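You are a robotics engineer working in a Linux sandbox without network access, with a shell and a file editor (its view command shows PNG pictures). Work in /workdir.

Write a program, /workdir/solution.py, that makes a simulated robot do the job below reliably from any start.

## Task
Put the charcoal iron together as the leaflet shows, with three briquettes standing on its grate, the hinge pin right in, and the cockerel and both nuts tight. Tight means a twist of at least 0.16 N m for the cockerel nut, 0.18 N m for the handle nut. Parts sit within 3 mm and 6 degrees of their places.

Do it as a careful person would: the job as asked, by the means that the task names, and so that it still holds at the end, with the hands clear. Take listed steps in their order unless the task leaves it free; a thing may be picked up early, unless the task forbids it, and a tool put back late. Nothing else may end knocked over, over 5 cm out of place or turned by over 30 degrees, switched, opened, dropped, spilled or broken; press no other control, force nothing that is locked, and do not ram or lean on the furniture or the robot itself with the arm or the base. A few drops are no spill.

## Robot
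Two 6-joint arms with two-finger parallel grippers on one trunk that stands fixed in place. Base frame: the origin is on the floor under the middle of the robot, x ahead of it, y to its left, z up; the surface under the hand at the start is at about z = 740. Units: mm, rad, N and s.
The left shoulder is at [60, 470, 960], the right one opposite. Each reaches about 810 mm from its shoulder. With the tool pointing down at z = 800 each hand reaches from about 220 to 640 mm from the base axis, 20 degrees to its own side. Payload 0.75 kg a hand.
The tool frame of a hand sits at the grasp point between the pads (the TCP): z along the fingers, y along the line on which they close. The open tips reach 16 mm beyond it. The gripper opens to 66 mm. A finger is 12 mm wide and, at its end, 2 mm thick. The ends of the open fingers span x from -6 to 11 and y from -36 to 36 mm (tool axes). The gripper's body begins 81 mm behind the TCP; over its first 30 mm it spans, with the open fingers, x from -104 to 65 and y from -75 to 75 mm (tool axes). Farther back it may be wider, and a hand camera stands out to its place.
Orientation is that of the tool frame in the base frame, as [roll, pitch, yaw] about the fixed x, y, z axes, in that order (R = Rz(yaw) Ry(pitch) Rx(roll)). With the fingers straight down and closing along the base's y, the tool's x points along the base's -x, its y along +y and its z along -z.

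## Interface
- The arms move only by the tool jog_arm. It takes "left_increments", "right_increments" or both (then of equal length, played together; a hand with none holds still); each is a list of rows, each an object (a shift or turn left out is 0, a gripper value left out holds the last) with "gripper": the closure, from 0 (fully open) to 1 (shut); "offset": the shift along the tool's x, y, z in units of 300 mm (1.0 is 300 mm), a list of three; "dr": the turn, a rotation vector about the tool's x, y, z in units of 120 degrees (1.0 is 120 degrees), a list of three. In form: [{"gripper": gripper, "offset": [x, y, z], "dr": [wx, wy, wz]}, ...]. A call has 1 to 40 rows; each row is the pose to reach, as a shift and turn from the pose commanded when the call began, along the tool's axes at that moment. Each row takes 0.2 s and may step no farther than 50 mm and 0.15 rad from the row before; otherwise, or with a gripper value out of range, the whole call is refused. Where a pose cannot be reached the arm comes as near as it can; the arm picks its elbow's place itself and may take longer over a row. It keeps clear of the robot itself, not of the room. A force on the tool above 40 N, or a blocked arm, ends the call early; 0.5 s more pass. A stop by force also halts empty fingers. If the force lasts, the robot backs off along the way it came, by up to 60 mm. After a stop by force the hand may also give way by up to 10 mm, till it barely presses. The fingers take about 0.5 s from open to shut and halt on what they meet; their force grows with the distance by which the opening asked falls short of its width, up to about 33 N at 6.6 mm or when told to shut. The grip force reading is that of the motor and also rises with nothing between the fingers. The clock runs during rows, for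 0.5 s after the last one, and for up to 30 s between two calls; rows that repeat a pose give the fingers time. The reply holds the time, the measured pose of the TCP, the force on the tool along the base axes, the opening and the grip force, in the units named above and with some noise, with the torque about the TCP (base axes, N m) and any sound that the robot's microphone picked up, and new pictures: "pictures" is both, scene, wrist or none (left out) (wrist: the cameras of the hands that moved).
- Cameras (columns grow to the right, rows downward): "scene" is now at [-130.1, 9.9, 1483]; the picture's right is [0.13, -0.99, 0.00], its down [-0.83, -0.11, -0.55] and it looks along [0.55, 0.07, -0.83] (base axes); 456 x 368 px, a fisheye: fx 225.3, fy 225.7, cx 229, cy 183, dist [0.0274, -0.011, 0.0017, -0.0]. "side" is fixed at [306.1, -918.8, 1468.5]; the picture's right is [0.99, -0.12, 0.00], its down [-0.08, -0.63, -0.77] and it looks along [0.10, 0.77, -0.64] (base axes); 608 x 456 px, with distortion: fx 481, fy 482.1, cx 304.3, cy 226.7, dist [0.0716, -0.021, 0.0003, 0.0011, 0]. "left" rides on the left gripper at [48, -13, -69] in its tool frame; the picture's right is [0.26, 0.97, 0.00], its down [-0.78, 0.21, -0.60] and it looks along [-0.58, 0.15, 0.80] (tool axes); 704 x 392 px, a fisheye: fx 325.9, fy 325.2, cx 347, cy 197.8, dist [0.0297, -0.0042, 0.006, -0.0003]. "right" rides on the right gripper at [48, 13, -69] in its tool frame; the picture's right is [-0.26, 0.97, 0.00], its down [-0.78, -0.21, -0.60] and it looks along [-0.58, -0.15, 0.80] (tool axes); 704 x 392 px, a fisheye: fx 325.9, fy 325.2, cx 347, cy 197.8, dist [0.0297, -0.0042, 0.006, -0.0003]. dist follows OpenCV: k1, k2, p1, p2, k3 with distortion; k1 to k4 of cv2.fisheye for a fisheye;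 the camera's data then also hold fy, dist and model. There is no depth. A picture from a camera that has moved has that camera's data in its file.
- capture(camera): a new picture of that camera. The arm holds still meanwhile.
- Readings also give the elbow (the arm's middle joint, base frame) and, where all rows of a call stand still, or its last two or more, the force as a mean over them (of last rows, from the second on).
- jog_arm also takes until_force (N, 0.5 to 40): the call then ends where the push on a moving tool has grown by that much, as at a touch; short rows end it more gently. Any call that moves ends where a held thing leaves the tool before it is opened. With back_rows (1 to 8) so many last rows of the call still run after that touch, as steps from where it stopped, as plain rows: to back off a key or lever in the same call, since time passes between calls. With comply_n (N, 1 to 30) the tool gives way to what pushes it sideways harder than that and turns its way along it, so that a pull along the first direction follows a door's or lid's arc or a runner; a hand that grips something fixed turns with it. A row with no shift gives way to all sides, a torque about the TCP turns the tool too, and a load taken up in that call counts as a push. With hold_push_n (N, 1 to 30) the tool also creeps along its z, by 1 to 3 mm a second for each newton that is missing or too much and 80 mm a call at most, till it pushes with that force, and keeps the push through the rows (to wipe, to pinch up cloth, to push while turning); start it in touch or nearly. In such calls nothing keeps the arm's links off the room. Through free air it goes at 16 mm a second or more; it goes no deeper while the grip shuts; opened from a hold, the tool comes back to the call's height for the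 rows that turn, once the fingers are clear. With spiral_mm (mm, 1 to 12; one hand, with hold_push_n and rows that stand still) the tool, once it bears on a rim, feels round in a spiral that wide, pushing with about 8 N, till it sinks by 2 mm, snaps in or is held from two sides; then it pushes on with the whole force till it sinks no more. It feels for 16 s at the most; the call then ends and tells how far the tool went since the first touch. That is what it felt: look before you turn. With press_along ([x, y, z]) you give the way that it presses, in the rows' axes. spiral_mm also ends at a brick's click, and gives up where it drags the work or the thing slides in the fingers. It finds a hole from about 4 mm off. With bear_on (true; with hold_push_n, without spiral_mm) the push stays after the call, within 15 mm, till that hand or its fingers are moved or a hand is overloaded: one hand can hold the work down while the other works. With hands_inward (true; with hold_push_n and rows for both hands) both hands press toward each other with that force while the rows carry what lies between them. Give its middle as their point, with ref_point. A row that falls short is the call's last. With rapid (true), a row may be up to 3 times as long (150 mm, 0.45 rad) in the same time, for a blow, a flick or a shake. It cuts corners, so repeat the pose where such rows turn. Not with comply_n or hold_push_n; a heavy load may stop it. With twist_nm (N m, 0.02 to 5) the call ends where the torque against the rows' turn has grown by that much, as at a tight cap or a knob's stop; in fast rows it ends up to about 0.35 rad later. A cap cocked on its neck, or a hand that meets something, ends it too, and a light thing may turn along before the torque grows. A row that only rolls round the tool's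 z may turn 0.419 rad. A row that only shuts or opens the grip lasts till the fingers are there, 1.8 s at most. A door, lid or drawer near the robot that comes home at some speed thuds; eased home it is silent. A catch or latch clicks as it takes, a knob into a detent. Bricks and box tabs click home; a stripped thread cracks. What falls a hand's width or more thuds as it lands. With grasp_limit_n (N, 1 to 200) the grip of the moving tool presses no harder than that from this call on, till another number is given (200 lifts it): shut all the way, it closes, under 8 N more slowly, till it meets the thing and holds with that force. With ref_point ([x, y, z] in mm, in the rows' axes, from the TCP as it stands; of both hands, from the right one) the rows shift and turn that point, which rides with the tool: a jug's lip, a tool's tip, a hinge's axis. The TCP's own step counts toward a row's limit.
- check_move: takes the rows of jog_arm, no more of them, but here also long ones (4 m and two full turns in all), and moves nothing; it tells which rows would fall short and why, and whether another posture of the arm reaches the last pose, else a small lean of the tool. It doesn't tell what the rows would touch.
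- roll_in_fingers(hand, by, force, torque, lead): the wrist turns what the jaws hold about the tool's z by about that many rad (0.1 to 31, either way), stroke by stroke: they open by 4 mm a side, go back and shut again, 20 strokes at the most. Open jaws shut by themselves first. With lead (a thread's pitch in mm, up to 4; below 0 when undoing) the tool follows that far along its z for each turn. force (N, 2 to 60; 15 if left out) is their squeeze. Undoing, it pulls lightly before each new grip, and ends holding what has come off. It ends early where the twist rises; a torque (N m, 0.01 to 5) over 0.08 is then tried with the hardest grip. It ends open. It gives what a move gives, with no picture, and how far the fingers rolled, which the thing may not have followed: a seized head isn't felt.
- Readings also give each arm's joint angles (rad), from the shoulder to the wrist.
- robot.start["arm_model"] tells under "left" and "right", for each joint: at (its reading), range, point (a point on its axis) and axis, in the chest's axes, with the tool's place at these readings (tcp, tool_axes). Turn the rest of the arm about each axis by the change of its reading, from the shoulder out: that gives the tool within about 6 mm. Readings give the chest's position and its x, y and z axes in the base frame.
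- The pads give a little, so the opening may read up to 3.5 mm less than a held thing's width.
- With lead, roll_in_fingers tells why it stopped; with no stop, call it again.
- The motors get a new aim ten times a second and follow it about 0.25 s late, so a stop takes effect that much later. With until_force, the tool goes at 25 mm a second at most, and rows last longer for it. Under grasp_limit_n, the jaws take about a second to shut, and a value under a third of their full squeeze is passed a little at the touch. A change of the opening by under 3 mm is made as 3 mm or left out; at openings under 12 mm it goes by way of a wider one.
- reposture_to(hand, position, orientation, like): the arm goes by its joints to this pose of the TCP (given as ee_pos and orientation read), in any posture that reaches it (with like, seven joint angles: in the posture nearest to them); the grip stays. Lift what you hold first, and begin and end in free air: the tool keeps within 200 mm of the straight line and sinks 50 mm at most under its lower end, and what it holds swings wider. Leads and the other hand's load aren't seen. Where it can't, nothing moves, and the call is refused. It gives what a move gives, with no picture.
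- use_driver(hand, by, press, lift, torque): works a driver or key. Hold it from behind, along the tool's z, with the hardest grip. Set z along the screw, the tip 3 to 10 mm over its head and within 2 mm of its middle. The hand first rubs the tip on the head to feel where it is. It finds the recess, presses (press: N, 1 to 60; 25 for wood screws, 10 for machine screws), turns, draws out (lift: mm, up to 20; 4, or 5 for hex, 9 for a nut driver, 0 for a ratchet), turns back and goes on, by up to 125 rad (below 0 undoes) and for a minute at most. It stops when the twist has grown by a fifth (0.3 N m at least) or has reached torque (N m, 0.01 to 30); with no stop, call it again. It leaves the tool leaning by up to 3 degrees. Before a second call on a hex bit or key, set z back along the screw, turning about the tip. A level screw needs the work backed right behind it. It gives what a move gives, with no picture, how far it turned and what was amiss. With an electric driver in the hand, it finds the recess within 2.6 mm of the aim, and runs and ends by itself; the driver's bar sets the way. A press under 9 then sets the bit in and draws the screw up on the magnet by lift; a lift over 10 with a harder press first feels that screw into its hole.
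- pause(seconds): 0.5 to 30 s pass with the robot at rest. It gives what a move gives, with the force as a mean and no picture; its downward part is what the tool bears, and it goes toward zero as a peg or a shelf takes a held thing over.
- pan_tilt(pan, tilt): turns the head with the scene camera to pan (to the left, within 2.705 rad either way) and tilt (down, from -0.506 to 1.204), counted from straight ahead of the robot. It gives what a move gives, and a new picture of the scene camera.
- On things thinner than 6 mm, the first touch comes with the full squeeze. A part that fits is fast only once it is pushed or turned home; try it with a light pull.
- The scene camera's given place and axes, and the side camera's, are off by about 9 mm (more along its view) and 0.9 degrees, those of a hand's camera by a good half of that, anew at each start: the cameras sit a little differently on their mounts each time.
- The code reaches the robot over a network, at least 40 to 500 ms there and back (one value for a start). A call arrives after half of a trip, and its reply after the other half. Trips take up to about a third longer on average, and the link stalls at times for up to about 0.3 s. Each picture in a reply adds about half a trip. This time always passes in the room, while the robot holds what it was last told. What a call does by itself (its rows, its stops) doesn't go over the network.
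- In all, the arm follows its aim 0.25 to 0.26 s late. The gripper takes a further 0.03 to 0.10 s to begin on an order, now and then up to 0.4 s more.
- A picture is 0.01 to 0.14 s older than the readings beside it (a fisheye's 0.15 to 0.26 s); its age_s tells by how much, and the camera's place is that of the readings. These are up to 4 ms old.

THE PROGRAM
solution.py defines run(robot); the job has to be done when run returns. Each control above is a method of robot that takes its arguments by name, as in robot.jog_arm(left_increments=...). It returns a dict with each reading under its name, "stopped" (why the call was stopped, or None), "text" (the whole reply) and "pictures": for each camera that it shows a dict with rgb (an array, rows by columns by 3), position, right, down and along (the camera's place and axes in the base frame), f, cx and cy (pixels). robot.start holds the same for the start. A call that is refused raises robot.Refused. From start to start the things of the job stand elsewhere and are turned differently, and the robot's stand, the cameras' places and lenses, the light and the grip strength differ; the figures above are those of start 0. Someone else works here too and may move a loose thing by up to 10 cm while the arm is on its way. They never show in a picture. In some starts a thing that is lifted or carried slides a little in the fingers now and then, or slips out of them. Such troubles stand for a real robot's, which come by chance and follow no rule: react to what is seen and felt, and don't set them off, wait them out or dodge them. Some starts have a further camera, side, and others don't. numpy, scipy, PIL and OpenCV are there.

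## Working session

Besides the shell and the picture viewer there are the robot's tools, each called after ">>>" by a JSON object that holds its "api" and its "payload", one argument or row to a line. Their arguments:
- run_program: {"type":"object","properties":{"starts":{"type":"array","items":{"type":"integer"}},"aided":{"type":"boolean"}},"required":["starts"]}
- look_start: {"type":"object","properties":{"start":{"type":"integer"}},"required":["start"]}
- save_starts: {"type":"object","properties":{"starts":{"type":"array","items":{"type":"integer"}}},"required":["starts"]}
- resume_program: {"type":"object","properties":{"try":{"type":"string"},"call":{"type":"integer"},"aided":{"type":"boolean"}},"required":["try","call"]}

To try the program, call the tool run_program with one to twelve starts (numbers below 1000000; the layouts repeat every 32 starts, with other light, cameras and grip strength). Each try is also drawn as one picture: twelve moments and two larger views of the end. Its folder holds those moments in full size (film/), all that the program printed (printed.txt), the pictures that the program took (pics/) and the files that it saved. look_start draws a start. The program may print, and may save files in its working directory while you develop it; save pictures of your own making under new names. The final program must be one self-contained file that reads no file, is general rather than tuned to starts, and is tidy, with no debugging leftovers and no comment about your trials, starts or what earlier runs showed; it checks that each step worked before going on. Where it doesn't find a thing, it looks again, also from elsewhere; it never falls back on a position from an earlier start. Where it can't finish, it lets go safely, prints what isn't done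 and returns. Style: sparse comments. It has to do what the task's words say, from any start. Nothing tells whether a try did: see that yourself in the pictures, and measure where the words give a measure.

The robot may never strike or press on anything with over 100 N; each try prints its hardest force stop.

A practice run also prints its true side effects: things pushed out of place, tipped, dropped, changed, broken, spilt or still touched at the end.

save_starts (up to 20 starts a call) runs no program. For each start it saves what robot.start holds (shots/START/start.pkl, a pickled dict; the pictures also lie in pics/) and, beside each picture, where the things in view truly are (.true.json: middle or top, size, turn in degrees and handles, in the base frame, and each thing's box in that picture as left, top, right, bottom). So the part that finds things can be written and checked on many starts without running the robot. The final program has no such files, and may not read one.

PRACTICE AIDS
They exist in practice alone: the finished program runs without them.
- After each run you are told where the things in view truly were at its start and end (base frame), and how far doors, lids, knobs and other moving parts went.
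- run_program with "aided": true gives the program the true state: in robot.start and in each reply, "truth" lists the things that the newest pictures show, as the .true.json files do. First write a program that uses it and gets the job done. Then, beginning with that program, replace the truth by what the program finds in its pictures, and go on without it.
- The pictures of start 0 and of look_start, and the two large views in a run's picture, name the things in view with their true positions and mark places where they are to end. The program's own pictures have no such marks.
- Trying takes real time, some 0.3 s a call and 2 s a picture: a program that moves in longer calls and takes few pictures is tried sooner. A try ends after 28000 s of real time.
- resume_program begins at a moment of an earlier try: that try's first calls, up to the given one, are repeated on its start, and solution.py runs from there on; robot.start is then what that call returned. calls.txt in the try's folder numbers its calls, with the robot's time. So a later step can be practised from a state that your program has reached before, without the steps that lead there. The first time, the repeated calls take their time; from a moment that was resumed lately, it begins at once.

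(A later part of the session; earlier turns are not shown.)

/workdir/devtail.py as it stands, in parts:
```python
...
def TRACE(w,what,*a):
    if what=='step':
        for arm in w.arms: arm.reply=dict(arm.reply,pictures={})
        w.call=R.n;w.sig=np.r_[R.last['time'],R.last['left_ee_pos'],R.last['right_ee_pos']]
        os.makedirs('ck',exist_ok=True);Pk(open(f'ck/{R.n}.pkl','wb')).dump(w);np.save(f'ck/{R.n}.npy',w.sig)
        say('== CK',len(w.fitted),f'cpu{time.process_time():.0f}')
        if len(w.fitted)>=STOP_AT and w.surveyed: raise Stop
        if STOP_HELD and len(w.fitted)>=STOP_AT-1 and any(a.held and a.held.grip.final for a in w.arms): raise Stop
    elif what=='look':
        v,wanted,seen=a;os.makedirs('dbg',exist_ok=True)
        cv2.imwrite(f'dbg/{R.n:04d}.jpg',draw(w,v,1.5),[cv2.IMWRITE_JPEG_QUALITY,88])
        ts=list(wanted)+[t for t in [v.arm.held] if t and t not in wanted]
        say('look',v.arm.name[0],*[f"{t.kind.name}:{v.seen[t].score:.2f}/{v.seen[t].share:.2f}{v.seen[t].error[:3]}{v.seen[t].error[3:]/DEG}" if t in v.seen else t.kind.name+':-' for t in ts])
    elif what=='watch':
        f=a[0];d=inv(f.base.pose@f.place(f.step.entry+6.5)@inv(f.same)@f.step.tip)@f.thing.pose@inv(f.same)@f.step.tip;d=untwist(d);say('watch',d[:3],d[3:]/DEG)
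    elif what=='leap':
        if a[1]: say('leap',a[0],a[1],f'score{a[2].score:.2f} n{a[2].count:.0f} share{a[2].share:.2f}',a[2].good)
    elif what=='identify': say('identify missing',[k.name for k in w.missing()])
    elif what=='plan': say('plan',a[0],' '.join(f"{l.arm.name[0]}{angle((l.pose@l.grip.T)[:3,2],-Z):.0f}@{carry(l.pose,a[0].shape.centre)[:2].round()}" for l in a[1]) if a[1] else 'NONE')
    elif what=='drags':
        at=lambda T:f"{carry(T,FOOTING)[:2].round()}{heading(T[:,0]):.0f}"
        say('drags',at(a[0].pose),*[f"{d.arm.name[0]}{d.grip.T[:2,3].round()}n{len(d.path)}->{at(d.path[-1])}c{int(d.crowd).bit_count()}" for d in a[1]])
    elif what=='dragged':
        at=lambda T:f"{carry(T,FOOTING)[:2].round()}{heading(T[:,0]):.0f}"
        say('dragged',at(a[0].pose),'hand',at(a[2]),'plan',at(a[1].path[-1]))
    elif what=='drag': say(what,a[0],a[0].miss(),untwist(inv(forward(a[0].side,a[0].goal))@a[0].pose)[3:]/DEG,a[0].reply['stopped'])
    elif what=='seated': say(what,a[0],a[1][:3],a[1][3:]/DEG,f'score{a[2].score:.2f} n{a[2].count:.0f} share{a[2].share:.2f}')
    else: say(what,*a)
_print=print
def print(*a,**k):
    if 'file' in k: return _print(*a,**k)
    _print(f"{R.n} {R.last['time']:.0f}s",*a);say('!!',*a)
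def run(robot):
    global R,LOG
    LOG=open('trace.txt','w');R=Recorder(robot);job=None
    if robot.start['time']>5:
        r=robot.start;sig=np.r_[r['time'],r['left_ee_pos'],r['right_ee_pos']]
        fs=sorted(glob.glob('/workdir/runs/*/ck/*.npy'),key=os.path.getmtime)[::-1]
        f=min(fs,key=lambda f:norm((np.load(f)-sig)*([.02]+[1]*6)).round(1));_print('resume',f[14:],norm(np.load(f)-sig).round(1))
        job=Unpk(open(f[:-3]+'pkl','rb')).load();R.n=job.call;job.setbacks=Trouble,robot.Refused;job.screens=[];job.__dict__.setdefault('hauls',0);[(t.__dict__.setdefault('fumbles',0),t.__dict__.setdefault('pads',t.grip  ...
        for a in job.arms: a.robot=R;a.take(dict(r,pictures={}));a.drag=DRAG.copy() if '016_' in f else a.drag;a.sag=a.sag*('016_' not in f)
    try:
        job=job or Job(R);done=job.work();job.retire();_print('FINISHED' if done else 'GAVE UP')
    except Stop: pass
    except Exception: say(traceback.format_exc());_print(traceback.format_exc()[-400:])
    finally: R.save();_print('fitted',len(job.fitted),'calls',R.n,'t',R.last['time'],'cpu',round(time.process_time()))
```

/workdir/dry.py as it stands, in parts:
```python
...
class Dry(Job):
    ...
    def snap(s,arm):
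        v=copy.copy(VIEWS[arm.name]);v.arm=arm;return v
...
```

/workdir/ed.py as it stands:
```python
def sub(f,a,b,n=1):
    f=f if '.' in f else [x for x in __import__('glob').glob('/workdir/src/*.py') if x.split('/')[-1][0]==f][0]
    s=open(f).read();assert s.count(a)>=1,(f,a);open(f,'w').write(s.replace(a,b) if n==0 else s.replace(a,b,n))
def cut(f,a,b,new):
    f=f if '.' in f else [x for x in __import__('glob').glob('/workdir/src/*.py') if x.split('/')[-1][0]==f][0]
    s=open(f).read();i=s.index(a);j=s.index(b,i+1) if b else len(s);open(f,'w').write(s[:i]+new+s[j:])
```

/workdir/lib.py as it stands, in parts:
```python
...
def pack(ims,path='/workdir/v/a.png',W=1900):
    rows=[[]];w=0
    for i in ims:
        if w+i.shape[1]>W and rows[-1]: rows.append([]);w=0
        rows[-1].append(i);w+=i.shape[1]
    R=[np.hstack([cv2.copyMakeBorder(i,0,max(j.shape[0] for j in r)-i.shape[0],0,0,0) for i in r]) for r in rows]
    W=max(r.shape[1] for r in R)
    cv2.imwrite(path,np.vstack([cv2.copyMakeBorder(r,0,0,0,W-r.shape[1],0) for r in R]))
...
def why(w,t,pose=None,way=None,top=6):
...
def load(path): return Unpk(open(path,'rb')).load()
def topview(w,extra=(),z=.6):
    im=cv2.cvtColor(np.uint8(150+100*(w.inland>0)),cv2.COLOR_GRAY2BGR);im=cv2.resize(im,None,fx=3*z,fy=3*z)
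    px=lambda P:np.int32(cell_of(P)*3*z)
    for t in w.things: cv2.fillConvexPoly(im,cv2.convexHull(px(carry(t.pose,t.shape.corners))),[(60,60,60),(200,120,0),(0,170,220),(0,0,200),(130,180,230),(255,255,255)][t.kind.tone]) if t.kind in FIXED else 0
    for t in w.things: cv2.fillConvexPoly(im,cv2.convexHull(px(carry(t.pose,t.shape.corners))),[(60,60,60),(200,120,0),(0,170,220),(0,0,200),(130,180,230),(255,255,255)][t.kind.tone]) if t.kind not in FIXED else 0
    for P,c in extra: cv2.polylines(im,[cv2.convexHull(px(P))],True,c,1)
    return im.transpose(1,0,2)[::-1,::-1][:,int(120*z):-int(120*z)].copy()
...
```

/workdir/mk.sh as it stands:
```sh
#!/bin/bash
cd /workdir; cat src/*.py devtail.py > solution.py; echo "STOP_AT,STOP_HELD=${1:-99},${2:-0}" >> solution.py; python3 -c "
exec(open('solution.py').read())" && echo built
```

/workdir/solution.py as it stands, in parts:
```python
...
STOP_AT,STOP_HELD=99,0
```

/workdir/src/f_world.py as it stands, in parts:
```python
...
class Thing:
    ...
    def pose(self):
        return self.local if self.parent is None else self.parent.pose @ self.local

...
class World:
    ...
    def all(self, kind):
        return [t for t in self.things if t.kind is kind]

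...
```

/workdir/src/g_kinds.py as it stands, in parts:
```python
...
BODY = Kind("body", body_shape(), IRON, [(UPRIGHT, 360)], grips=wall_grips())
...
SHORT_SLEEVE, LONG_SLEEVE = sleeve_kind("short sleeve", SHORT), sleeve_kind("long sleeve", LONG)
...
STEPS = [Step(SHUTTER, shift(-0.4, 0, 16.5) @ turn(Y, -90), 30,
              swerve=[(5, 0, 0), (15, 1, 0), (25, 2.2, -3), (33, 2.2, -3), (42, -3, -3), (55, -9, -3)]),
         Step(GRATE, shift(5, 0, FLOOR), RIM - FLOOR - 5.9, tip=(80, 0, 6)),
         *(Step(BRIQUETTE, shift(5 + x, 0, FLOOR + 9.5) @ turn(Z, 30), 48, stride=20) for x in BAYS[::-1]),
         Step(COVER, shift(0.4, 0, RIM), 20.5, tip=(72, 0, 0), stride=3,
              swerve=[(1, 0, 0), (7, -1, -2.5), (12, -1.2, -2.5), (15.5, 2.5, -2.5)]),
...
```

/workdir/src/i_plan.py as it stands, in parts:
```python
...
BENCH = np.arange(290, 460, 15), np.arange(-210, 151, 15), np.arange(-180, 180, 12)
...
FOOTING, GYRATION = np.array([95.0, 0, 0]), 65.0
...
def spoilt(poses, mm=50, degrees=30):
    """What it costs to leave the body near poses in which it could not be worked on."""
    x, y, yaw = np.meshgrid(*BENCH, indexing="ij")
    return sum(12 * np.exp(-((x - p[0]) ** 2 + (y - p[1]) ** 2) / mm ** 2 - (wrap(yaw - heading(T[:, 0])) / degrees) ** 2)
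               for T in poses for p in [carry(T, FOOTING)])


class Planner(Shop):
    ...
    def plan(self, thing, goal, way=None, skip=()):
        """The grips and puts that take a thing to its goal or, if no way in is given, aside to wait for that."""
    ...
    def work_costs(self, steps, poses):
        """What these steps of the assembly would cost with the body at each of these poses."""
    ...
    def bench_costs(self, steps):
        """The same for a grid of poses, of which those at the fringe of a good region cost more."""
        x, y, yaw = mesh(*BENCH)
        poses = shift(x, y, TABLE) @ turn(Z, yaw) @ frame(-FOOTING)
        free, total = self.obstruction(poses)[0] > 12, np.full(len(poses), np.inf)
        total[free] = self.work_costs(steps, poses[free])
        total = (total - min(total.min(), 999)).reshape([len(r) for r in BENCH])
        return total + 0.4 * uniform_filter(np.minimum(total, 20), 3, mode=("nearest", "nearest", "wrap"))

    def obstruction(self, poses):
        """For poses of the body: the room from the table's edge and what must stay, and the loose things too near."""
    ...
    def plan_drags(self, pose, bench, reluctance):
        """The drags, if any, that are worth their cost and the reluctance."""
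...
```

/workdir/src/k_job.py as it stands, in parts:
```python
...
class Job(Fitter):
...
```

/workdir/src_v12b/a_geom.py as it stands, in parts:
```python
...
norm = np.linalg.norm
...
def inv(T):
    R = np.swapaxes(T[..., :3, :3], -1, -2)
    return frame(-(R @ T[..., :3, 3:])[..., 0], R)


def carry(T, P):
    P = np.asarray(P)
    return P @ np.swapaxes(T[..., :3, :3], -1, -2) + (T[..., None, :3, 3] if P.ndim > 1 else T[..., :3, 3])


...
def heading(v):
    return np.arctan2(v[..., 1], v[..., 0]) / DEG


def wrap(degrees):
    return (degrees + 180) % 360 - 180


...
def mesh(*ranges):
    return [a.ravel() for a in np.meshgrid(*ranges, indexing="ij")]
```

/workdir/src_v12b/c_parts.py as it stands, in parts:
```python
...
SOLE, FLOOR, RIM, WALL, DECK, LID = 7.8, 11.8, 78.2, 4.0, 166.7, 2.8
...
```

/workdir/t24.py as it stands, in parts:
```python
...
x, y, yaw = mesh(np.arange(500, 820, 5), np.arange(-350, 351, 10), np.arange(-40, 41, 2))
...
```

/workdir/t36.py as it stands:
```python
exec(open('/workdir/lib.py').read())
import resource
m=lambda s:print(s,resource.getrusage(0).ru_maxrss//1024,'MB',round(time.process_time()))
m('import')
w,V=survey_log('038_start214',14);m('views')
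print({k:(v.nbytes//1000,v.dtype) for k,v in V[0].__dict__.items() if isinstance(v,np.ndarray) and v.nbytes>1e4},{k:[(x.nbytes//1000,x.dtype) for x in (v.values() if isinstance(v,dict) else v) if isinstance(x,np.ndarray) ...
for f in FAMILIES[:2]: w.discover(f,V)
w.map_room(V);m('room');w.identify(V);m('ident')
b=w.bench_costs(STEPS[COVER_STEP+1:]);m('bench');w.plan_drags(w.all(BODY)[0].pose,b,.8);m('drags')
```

```bash
cd /workdir; python3 - <<'E'
from ed import *
sub('devtail.py',"    try:\n        job=job or Job(R)","        job.snap(job.arms[1])\n    try:\n        job=job or Job(R)")
E
./mk.sh 1 0; cat f0.txt f1.txt | cut -c1-260; awk 'NR%4==0' mem.txt | tr '\n' '|'
```

```text
built
24 OK sim1353 calls580 cpu65 {'put lid': 1, 'drag': 4, 'put shutter': 1, 'put briquette': 2, 'put short sleeve': 2, 'watch': 1, 'put cockerel': 2, 'slip': 1, 'put long sleeve': 1, 'put handle': 1} [('hin', 136, 37)]
25 FAIL at 10 sim1077 calls463 cpu94 {'put grate': 1, 'put lid': 1, 'drag': 5, 'put briquette': 3, 'put short sleeve': 2, 'put handle': 1, 'watch': 1, 'put cockerel': 1, 'slip': 2} [('hin', 152, 39)]
    grate:l0 l0 | grate:l0 l0 | lid:l0 l0 | lid:l0 l0 | D385,26,-54 | D389,65,-16 | D404,66,-7 | shutt:NONE | !!no way was found to bring the shutter to its seat | shutt:r45 r45 | shutt:r45 r45 | grate:l0 l0 | grate:l0 l0 | briqu:r45 r45 l30 l30 l0 l0 | briqu:
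26 OK sim1221 calls520 cpu62 {'put handle': 1, 'put long sleeve': 1, 'put lid': 1, 'drag': 4, 'put shutter': 1, 'put briquette': 1, 'watch': 1, 'put cockerel': 1, 'put nut': 1} [('hin', 208, 39)]
27 FAIL at 11 sim1076 calls459 cpu90 {'slip': 1, 'put briquette': 2, 'put handle': 1, 'put shutter': 1, 'drag': 4, 'put short sleeve': 2, 'watch': 1, 'put cockerel': 2} [('hin', 200, 37)]
    briqu:l30 l30 | !!SLIP briquette [597. 209. 762.] [0. 0. 1.] | briqu:l15 l15 | briqu:l15 l15 | handl:l0 l0 | handl:l0 l0 | shutt:r25 r25 | shutt:r25 r25 | D493,121,-3 | D387,125,78 | shutt:r35 r55 | shutt:r35 r55 | grate:l0 l0 | grate:l0 l0 | briqu:l0 l0 |
28 OK sim1225 calls531 cpu69 {'put handle': 2, 'put lid': 1, 'drag': 6, 'put briquette': 1, 'watch': 1, 'put cockerel': 2} [('hin', 168, 41)]
29 OK sim1145 calls497 cpu73 {'put handle': 2, 'drag': 5, 'put short sleeve': 1, 'watch': 1, 'put cockerel': 2} [('hin', 200, 36)]
7 OK sim1190 calls521 cpu80 {'put handle': 1, 'put short sleeve': 2, 'drag': 3, 'put shutter': 1, 'put briquette': 1, 'put long sleeve': 1, 'watch': 1, 'put cockerel': 2} [('hin', 200, 41)]
8 OK sim1527 calls645 cpu108 {'drag': 8, 'put shutter': 2, 'put briquette': 1, 'put handle': 1, 'put long sleeve': 1, 'put short sleeve': 3, 'watch': 1, 'slip': 1, 'put cockerel': 1, 'put nut': 1} [('hin', 160, 42)]
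   LIMIT left -0.03 shutter
9 OK sim1265 calls541 cpu84 {'put handle': 1, 'put lid': 1, 'drag': 4, 'put shutter': 1, 'put briquette': 1, 'put short sleeve': 1, 'put long sleeve': 1, 'watch': 1, 'put cockerel': 2} [('hin', 200, 42)]
10 OK sim1371 calls587 cpu89 {'put shutter': 1, 'put lid': 1, 'put handle': 1, 'drag': 5, 'put briquette': 1, 'slip': 2, 'put cockerel': 2, 'watch': 1, 'put long sleeve': 3} [('hin', 200, 35)]
12 OK sim1435 calls611 cpu101 {'put lid': 1, 'put handle': 1, 'put short sleeve': 2, 'drag': 3, 'put briquette': 3, 'put long sleeve': 1, 'watch': 1, 'put cockerel': 2, 'slip': 2, 'put nut': 1} [('hin', 200, 42)]
03:34:42 742 1.43 5|03:35:43 684 1.79 5|03:36:43 742 1.98 5|03:37:43 739 2.11 5|03:38:43 769 2.08 5|03:39:43 803 2.16 5|03:40:43 808 2.06 5|03:41:43 743 2.06 4|
```

>>> {"api": "resume_program", "payload": {
  "try": "038_start214",
  "call": 142
}}

```text
start 214: the program ran to its end; ended at 713 s after 97 calls; force stops 0; side effects: none; picture: runs/040_start214/film.png
truly, at the start (base frame, mm): charcoal iron body middle [525.0, -66.0, 787.0], turned -91.0 degrees; air shutter middle [687.0, -326.0, 746.0], turned -150.0 degrees; fire grate middle [464.0, 212.0, 768.0], turned -89.0 degrees; charcoal briquette middle [713.0, 290.0, 762.0], turned -98.0 degrees; charcoal briquette middle [583.0, 288.0, 762.0], turned 62.0 degrees; charcoal briquette middle [578.0, 97.0, 762.0], turned -32.0 degrees; iron lid middle [324.0, 258.0, 792.0], turned -96.0 degrees; hinge pin middle [411.0, -389.0, 756.0], turned -91.0 degrees; heat shield middle [561.0, -305.0, 759.0], turned -106.0 degrees; wooden handle middle [388.0, -39.0, 752.0], turned 145.0 degrees; short sleeve middle [654.0, -137.0, 750.0], turned -150.0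 degrees; long sleeve middle [262.0, -288.0, 747.0], turned -91.0 degrees; short sleeve middle [439.0, -147.0, 750.0], turned -121.0 degrees; long sleeve middle [477.0, -343.0, 747.0], turned -90.0 degrees; cockerel nut middle [337.0, -496.0, 749.0], turned 56.0 degrees; handle nut middle [481.0, -553.0, 747.0], turned 88.0 degrees
truly, at the end (base frame, mm): charcoal iron body middle [355.0, 76.0, 787.0], turned 86.0 degrees; air shutter middle [348.0, -30.0, 779.0], turned 86.0 degrees; fire grate middle [464.0, 212.0, 768.0], turned -89.0 degrees; charcoal briquette middle [713.0, 290.0, 762.0], turned -98.0 degrees; charcoal briquette middle [583.0, 288.0, 762.0], turned 62.0 degrees; charcoal briquette middle [578.0, 97.0, 762.0], turned -32.0 degrees; iron lid middle [333.0, 391.0, 792.0], turned 91.0 degrees; hinge pin middle [411.0, -389.0, 756.0], turned -91.0 degrees; heat shield middle [561.0, -305.0, 759.0], turned -106.0 degrees; wooden handle middle [484.0, 395.0, 752.0], turned -30.0 degrees; short sleeve middle [654.0, -137.0, 750.0], turned -150.0 degrees; long sleeve middle [262.0, -288.0, 747.0], turned -91.0 degrees; short sleeve middle [490.0, -266.0, 750.0], turned -130.0 degrees; long sleeve middle [477.0, -343.0, 747.0], turned -90.0 degrees; cockerel nut middle [337.0, -496.0, 749.0], turned 56.0 degrees; handle nut middle [481.0, -553.0, 747.0], turned 88.0 degrees
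resume 039_start214/ck/142.npy 0.0
176 544s Trying again: the right arm was halted: stopped in row 9 (right hand): the held thing left the tool; the commanded pose is now the measured one
fitted 1 calls 239 t 713.3 cpu 23
```

```bash
cd /workdir; cut -c1-170 runs/040_start214/trace.txt | grep -vE "look|slide|approach" | head -50; tail -32 mem.txt | awk 'NR%3==0' | tr '\n' '|'; grep -A1 FAIL f0.txt f1.txt | cut -c1-2200; grep -c OK f0.txt f1.txt
```

```text
143 446s == CK 0 cpu1
145 453s identify missing []
148 465s among shutter 78.1 [ 0.3  0.  -1. ]
148 465s plan shutter[513. -81. 743.] r26@[513. -81.] r26@[ 400. -150.] r40@[ 400. -150.] r51@[ 430. -150.] r28@[ 430. -150.] r45@[350. -32.]
156 495s reached r gap52.0 F[ 1. -1.  3.] [-1.4 -0.1 -0. ]
157 497s close r gap40.8 F[-0.  0.  4.] w41.6
158 499s == CK 0 cpu6
158 499s plan shutter[511. -81. 796.] r26@[511. -81.] r26@[ 400. -150.] r40@[ 400. -150.] r51@[ 430. -150.] r28@[ 430. -150.] r45@[350. -32.]
165 520s bear r gap40.8 F[-1. -1.  9.] 0.0 [-0.8 -0.1 -3.5]
168 524s == CK 0 cpu7
168 524s plan shutter[ 401. -150.  743.] r40@[ 401. -150.] r51@[ 340. -120.] r28@[ 340. -120.] r45@[350. -32.]
174 540s reached r gap51.6 F[-2. -3.  3.] [-0.1 -0.2  1.2]
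175 541s close r gap40.8 F[-2. -4.  3.] w41.6
176 544s !! Trying again: the right arm was halted: stopped in row 9 (right hand): the held thing left the tool; the commanded pose is now the measured one
176 544s lost shutter[ 401. -149.  798.]
177 545s == CK 0 cpu8
180 555s identify missing ['shutter']
181 561s identify missing []
184 574s among shutter 79.3 [ 0.3  0.  -1. ]
184 574s plan shutter[ 374. -153.  743.] r24@[ 374. -153.] r67@[ 430. -150.] r28@[ 430. -150.] r45@[350. -32.]
191 596s reached r gap51.6 F[-1.  1.  2.] [ 0.5 -0.3  0.2]
192 598s close r gap40.8 F[-2. -1.  4.] w41.6
193 600s == CK 0 cpu16
193 600s plan shutter[ 373. -154.  798.] r23@[ 373. -154.] r66@[ 430. -150.] r28@[ 430. -150.] r45@[350. -32.]
200 620s bear r gap40.8 F[-3. -6.  8.] 0.1 [-1.3 -1.4 -3.6]
203 624s lost shutter[ 432. -148.  764.]
203 624s == CK 0 cpu17
205 633s identify missing []
207 643s among shutter 79.8 [0. 0. 1.]
207 643s plan shutter[ 408. -150.  746.] r35@[ 408. -150.] r55@[350. -32.]
213 662s reached r gap27.6 F[-3. -4.  5.] [-0.4  0.5 -0.4]
214 663s close r gap17.2 F[-3. -6.  4.] w17.6
215 666s == CK 0 cpu22
215 666s plan shutter[ 411. -149.  797.] r35@[ 411. -149.] r55@[350. -32.]
235 707s bear r gap17.2 F[ -6. -10.   9.] -0.1 [-1.3 -1.1 -3.4]
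238 712s == CK 0 cpu23
239 713s seated shutter[350. -32. 776.] [-0.   0.1 -3.5] [-0.2  0.3  0.3] score0.71 n187 share0.38
239 713s == CK 1 cpu23
03:42:13 894 2.11 3|03:42:59 733 2.17 3|03:43:44 969 2.14 5|03:44:29 849 2.14 5|03:45:14 968 2.17 5|03:45:59 931 2.33 5|03:46:44 999 2.19 5|03:47:29 939 2.17 5|03:48:14 978 2.21 5|03:48:59 932 2.10 4|f0.txt:25 FAIL at 10 sim1077 calls463 cpu94 {'put grate': 1, 'put lid': 1, 'drag': 5, 'put briquette': 3, 'put short sleeve': 2, 'put handle': 1, 'watch': 1, 'put cockerel': 1, 'slip': 2} [('hin', 152, 39)]
f0.txt-    grate:l0 l0 | grate:l0 l0 | lid:l0 l0 | lid:l0 l0 | D385,26,-54 | D389,65,-16 | D404,66,-7 | shutt:NONE | !!no way was found to bring the shutter to its seat | shutt:r45 r45 | shutt:r45 r45 | grate:l0 l0 | grate:l0 l0 | briqu:r45 r45 l30 l30 l0 l0 | briqu:r45 r45 l30 l30 l0 l0 | briqu:l30 l30 l0 l0 | briqu:l30 l30 l0 l0 | briqu:l0 l0 | briqu:l0 l0 | briqu:l15 l15 l0 l0 | briqu:l15 l15 l0 l0 | briqu:l0 l0 | briqu:l0 l0 | briqu:l0 l0 | briqu:l0 l0 | lid:l0 l0 | lid:l0 l0 | short:r0 r0 | short:r0 r0 | handl:r15 r15 | handl:r15 r15 | D363,-31,-6 | short:r0 r0 | short:r0 r0 | D386,-124,-5 | hinge:r0 r15 | hinge:r0 r15 | cocke:r40 r60 r0 r0 | cocke:r40 r60 r0 r0 | cocke:r0 r0 | cocke:r0 r0 | short:r0 r0 | short:r0 r0 | short:r0 r0 | short:r0 r0 | shiel:r15 r15 | !!SLIP shield [ 688. -334.  741.] [0. 0. 1.] | shiel:r15 r15 | !!SLIP shield [ 637. -245.  741.] [0. 0. 1.] | shiel:NONE | !!no way was found to bring the shield to its seat | shiel:NONE | !!the shield is out of reach | shiel:NONE | !!the shield is out of reach | shiel:NONE | !!the shield is out of reach | shiel:NONE | !!the shield is out of reach | shiel:NONE | !!the shield is out of reach
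--
f0.txt:27 FAIL at 11 sim1076 calls459 cpu90 {'slip': 1, 'put briquette': 2, 'put handle': 1, 'put shutter': 1, 'drag': 4, 'put short sleeve': 2, 'watch': 1, 'put cockerel': 2} [('hin', 200, 37)]
f0.txt-    briqu:l30 l30 | !!SLIP briquette [597. 209. 762.] [0. 0. 1.] | briqu:l15 l15 | briqu:l15 l15 | handl:l0 l0 | handl:l0 l0 | shutt:r25 r25 | shutt:r25 r25 | D493,121,-3 | D387,125,78 | shutt:r35 r55 | shutt:r35 r55 | grate:l0 l0 | grate:l0 l0 | briqu:l0 l0 | briqu:l0 l0 | briqu:l15 l15 l0 l0 | briqu:l15 l15 l0 l0 | briqu:l0 l0 | briqu:l0 l0 | briqu:l0 l0 | briqu:l0 l0 | lid:l0 l0 | lid:l0 l0 | short:r15 r15 | short:r15 r15 | D410,112,76 | D376,125,74 | hinge:r0 r30 | hinge:r0 r30 | cocke:r42 r52 l25 l25 l0 l0 | cocke:r42 r52 l25 l25 l0 l0 | cocke:l25 l25 l0 l0 | cocke:l25 l25 l0 l0 | cocke:l0 l0 | cocke:l0 l0 | short:r15 r15 | short:r15 r15 | short:r0 r0 l15 l15 | short:r0 r0 l15 l15 | short:l15 l15 | short:l15 l15 | shiel:r40 r40 | shiel:r40 r40 | long :NONE | !!no way was found to bring the long sleeve to its seat | long :NONE | !!no way was found to bring the long sleeve to its seat | long :NONE | !!no way was found to bring the long sleeve to its seat | long :NONE | !!no way was found to bring the long sleeve to its seat | long :NONE | !!no way was found to bring the long sleeve to its seat
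f0.txt:9
f1.txt:11
```

```bash
cd /workdir; cat > t37.py <<'E'
import sys;sys.argv=['x']
exec(open('/workdir/lib.py').read())
ims=[]
for st in (27,25):
    w=load(f'dw/{st}.pkl');w.screens=[];step=STEPS[len(w.fitted)];b=w.all(BODY)[0];goal=b.pose@step.seat;way=b.pose@step.way@inv(goal)
    print(st,'body',carry(b.pose,FOOTING).round(),heading(b.pose[:,0]).round())
    for t in w.all(step.kind):
        if t.parent is None:
            print(t.pose[2,:3].round(1),bool(w.plan(t,goal,way)));why(w,t,top=3)
    why(w,t,goal,way,top=3)
    ims.append(topview(w,z=.7))
pack(ims)
E
OMP_NUM_THREADS=1 python3 t37.py
```

```text
27 body [384. 127. 740.] 75.0
[0. 1. 0.] False
  long sleeve [369. -22. 745.] 8 options
     l g13 w16.2 lean0 c0.6 einf lid-7.2 hinge pin-3.9
     r g13 w16.2 lean0 c0.4 einf lid-7.2 shield-2.9
     l g12 w16.2 lean0 c0.6 einf lid-7.7 shield-2.9
[0. 0. 1.] True
  long sleeve [ 541. -258.  759.] 194 options
     r g2 w16.2 lean15 c0.3 e0.1 table21.9 board24.2
     r g2 w16.2 lean15 c0.3 e0.1 table21.9 board23.1
     r g2 w16.2 lean15 c0.3 e0.1 table21.9 board23.3
  long sleeve [367.  64. 862.] 109 options
     l g2 w16.2 lean15 c0.3 e0.3 lid7.1 short sleeve21.8
     l g0 w16.2 lean0 c0.2 e0.3 lid7.0 shield23.0
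     l g1 w16.2 lean0 c0.2 e0.3 lid7.0 shield23.0
25 body [ 389. -122.  740.] -5.0
[0. 0. 1.] False
  shield [ 637. -245.  741.] 0 options
  shield [ 379. -122.  842.] 153 options
     r g50 w54 lean0 c0.2 e0.1 short sleeve20.7 lid21.2
     r g36 w54 lean0 c0.2 e0.1 lid11.2 short sleeve20.7
     r g70 w54 lean0 c0.2 e0.1 lid11.5 short sleeve24.8
```

View /workdir/v/a.png

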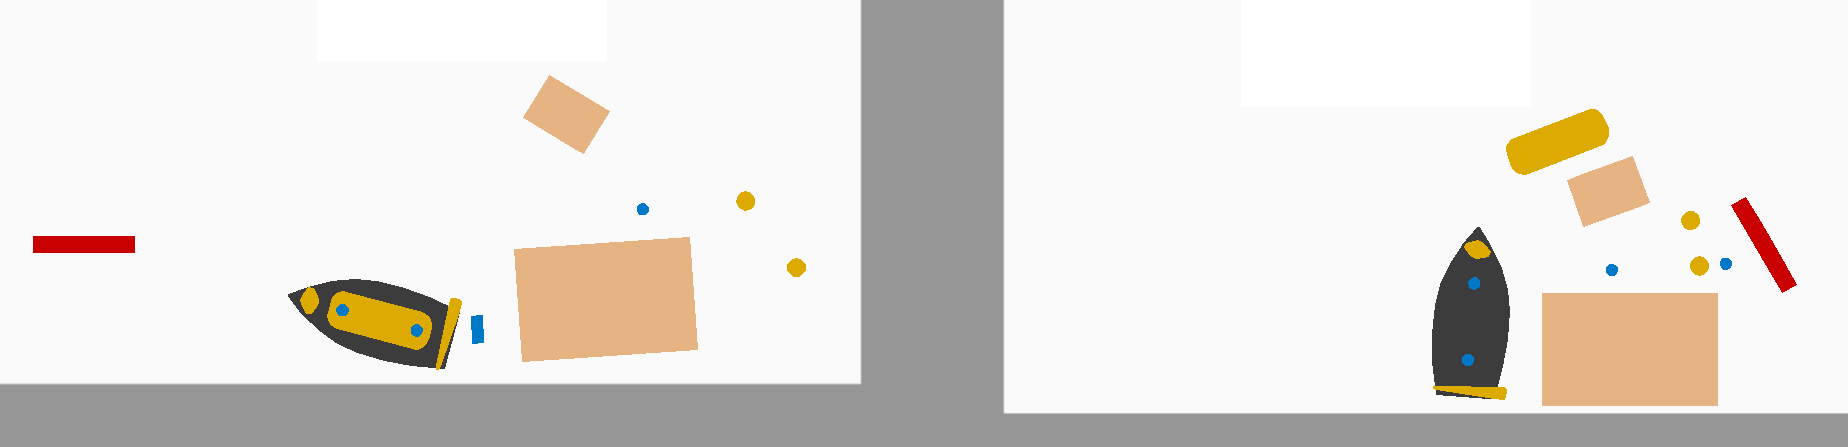

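```bash
cd /workdir; cat > t38.py <<'E'
import sys;sys.argv=['x']
exec(open('/workdir/lib.py').read())
w=load(f'dw/27.pkl');w.screens=[];b=w.all(BODY)[0]
print([(carry(a,FOOTING).round(),heading(a[:,0]).round()) for a in w.awkward],w.hauls,w.defied,w.stuck)
B=w.bench;x,y,yaw=mesh(*BENCH);o=np.argsort(B.ravel())
print(np.isfinite(B).sum());seen=[]
for i in o[:3000]:
    if np.isfinite(B.ravel()[i]) and all(np.hypot(x[i]-a,y[i]-c)>50 or abs(wrap(yaw[i]-d))>30 for a,c,d in seen): seen.append((x[i],y[i],yaw[i]));print(seen[-1],B.ravel()[i].round(1))
s=min(w.all(LONG_SLEEVE),key=lambda t:norm(t.centre-[369,-22,745]))
for st in ([],[s]):
  w.stuck=st
  for n in (1,3):
    try: print(n,[(m.arm.name,carry(m.path[-1],FOOTING).round(),heading(m.path[-1][:,0]).round(),m.crowd) for m in w.plan_drags(b.pose,B+spoilt([b.pose]*n),.8)])
    except Trouble as e: print(e)
E
OMP_NUM_THREADS=1 python3 t38.py 2>&1 | sed 's/np.int64//g' | head -40
```

```text
[] 0 Counter() []
501
((380), (60), (72)) 4.6
((425), (90), (48)) 7.2
((380), (120), (72)) 9.4
((365), (75), (-96)) 10.6
((425), (150), (48)) 10.7
((395), (30), (-132)) 11.9
((380), (150), (-96)) 14.0
((410), (90), (12)) 14.2
((410), (90), (-132)) 14.3
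((410), (150), (-144)) 15.1
((455), (120), (-132)) 15.8
((410), (105), (-96)) 15.8
((440), (150), (-96)) 16.7
((410), (90), (-168)) 18.0
((410), (150), (12)) 29.5
((410), (150), (-24)) 31.4
((410), (135), (-60)) 32.3
((410), (150), (-180)) 33.8
((395), (150), (144)) 34.0
1 [('left', array([384.,  52., 740.]), np.float64(75.0), (2))]
3 [('left', array([384.,  52., 740.]), np.float64(75.0), (2))]
1 [('left', array([459., 127., 740.]), np.float64(75.0), (0))]
3 [('left', array([407., 166., 740.]), np.float64(75.0), (0)), ('left', array([375., 198., 740.]), np.float64(75.0), (0)), ('left', array([455., 103., 740.]), np.float64(64.0), (0))]
```

```bash
cd /workdir; python3 - <<'E'
from ed import *
sub('i','''        for batch in np.array_split(np.flatnonzero(free), 3):
            total[batch] = self.work_costs(steps, poses[batch])
''','''        total[free] = self.work_costs(steps, poses[free])
''')
sub('i','''        free, total = self.obstruction(poses)[0] > 12, np.full(len(poses), np.inf)
''','''        free = np.concatenate([self.obstruction(batch)[0] > 12 for batch in np.array_split(poses, 8)])
        total = np.full(len(poses), np.inf)
''')
sub('t39.py','print(t.centre);','')
E
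export OMP_NUM_THREADS=1; (timeout 200 python3 t39.py > d0.txt 2>&1 &); python3 t36.py; sleep 25; cat d0.txt
```

```text
views 233 MB 217 1
room 233 MB 227 17
[[  1. 705.]
 [  0. -60.]] [[  1. 705.]
 [  0. -60.]]
bench 341 MB 222 20
```

```bash
cd /workdir; python3 - <<'E'
from ed import *
import calendar,time
t=calendar.timegm(time.gmtime()[:3]+(5,35,0))
sub('devtail.py',"        if len(w.fitted)>=STOP_AT and w.surveyed: raise Stop\n",f"        if len(w.fitted)>=STOP_AT and w.surveyed: raise Stop\n        if os.path.getmtime(f'ck/{{R.n}}.npy')>{t}: _print('OUT OF WALL TIME');raise Stop\n")
print(t,time.time())
E
./mk.sh 99 0; sleep 10; cat d0.txt | cut -c1-1500; pgrep -fa python | cut -c1-80
```

```text
1798263300 1798257177.7559388
built
15332 bash -c for i in $(seq 1 1000); do echo $(date +%T) $(free -m | sed -n 2p 
16092 timeout 200 python3 t39.py
```

```bash
cd /workdir; for i in $(seq 1 25); do [ -s d0.txt ] && break; sleep 3; done; cat d0.txt | cut -c1-1500
```

```text
True handl:l0 l0 | handl:l0 l0 | short:l15 l15 | short:l15 l15 | shutt:r25 r25 | shutt:r25 r25 | D508,159,174 | D416,160,128 | D374,144,88 | shutt:r35 r55 | shutt:r35 r55 | grate:l0 l0 | grate:l0 l0 | briqu:l15 l15 | briqu:l15 l15 | briqu:l15 l15 l0 l0 | briqu:l15 l15 l0 l0 | briqu:l0 l0 | briqu:l0 l0 | briqu:l0 l0 | briqu:l0 l0 | lid:l0 l0 | lid:l0 l0 | D372,126,81 | D444,129,73 | D484,142,73 | long :r0 r0 | long :r0 r0 | D387,48,72 | hinge:r0 r15 | hinge:r0 r15 | cocke:r34 r60 l25 l25 l0 l0 | cocke:r34 r60 l25 l25 l0 l0 | cocke:l25 l25 l0 l0 | cocke:l25 l25 l0 l0 | cocke:l0 l0 | cocke:l0 l0 | short:r15 r15 | short:r15 r15 | short:l0 l0 | short:l0 l0 | shiel:r40 r40 | shiel:r40 r40 | long :r0 r0 | long :r0 r0 | long :r45 r45 l0 l0 | long :r45 r45 l0 l0 | long :l0 l0 | long :l0 l0 | handl:l15 l15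 | handl:l15 l15 | nut:r0 r0 | nut:r0 r0 | nut:r30 r30 l30 l30 l0 l0 | nut:r30 r30 l30 l30 l0 l0 | nut:l30 l30 l0 l0 | nut:l30 l30 l0 l0 | nut:l0 l0 | nut:l0 l0
```

```bash
cd /workdir; cp -r src src_v13; tail -1 solution.py
```

```text
STOP_AT,STOP_HELD=99,0
```

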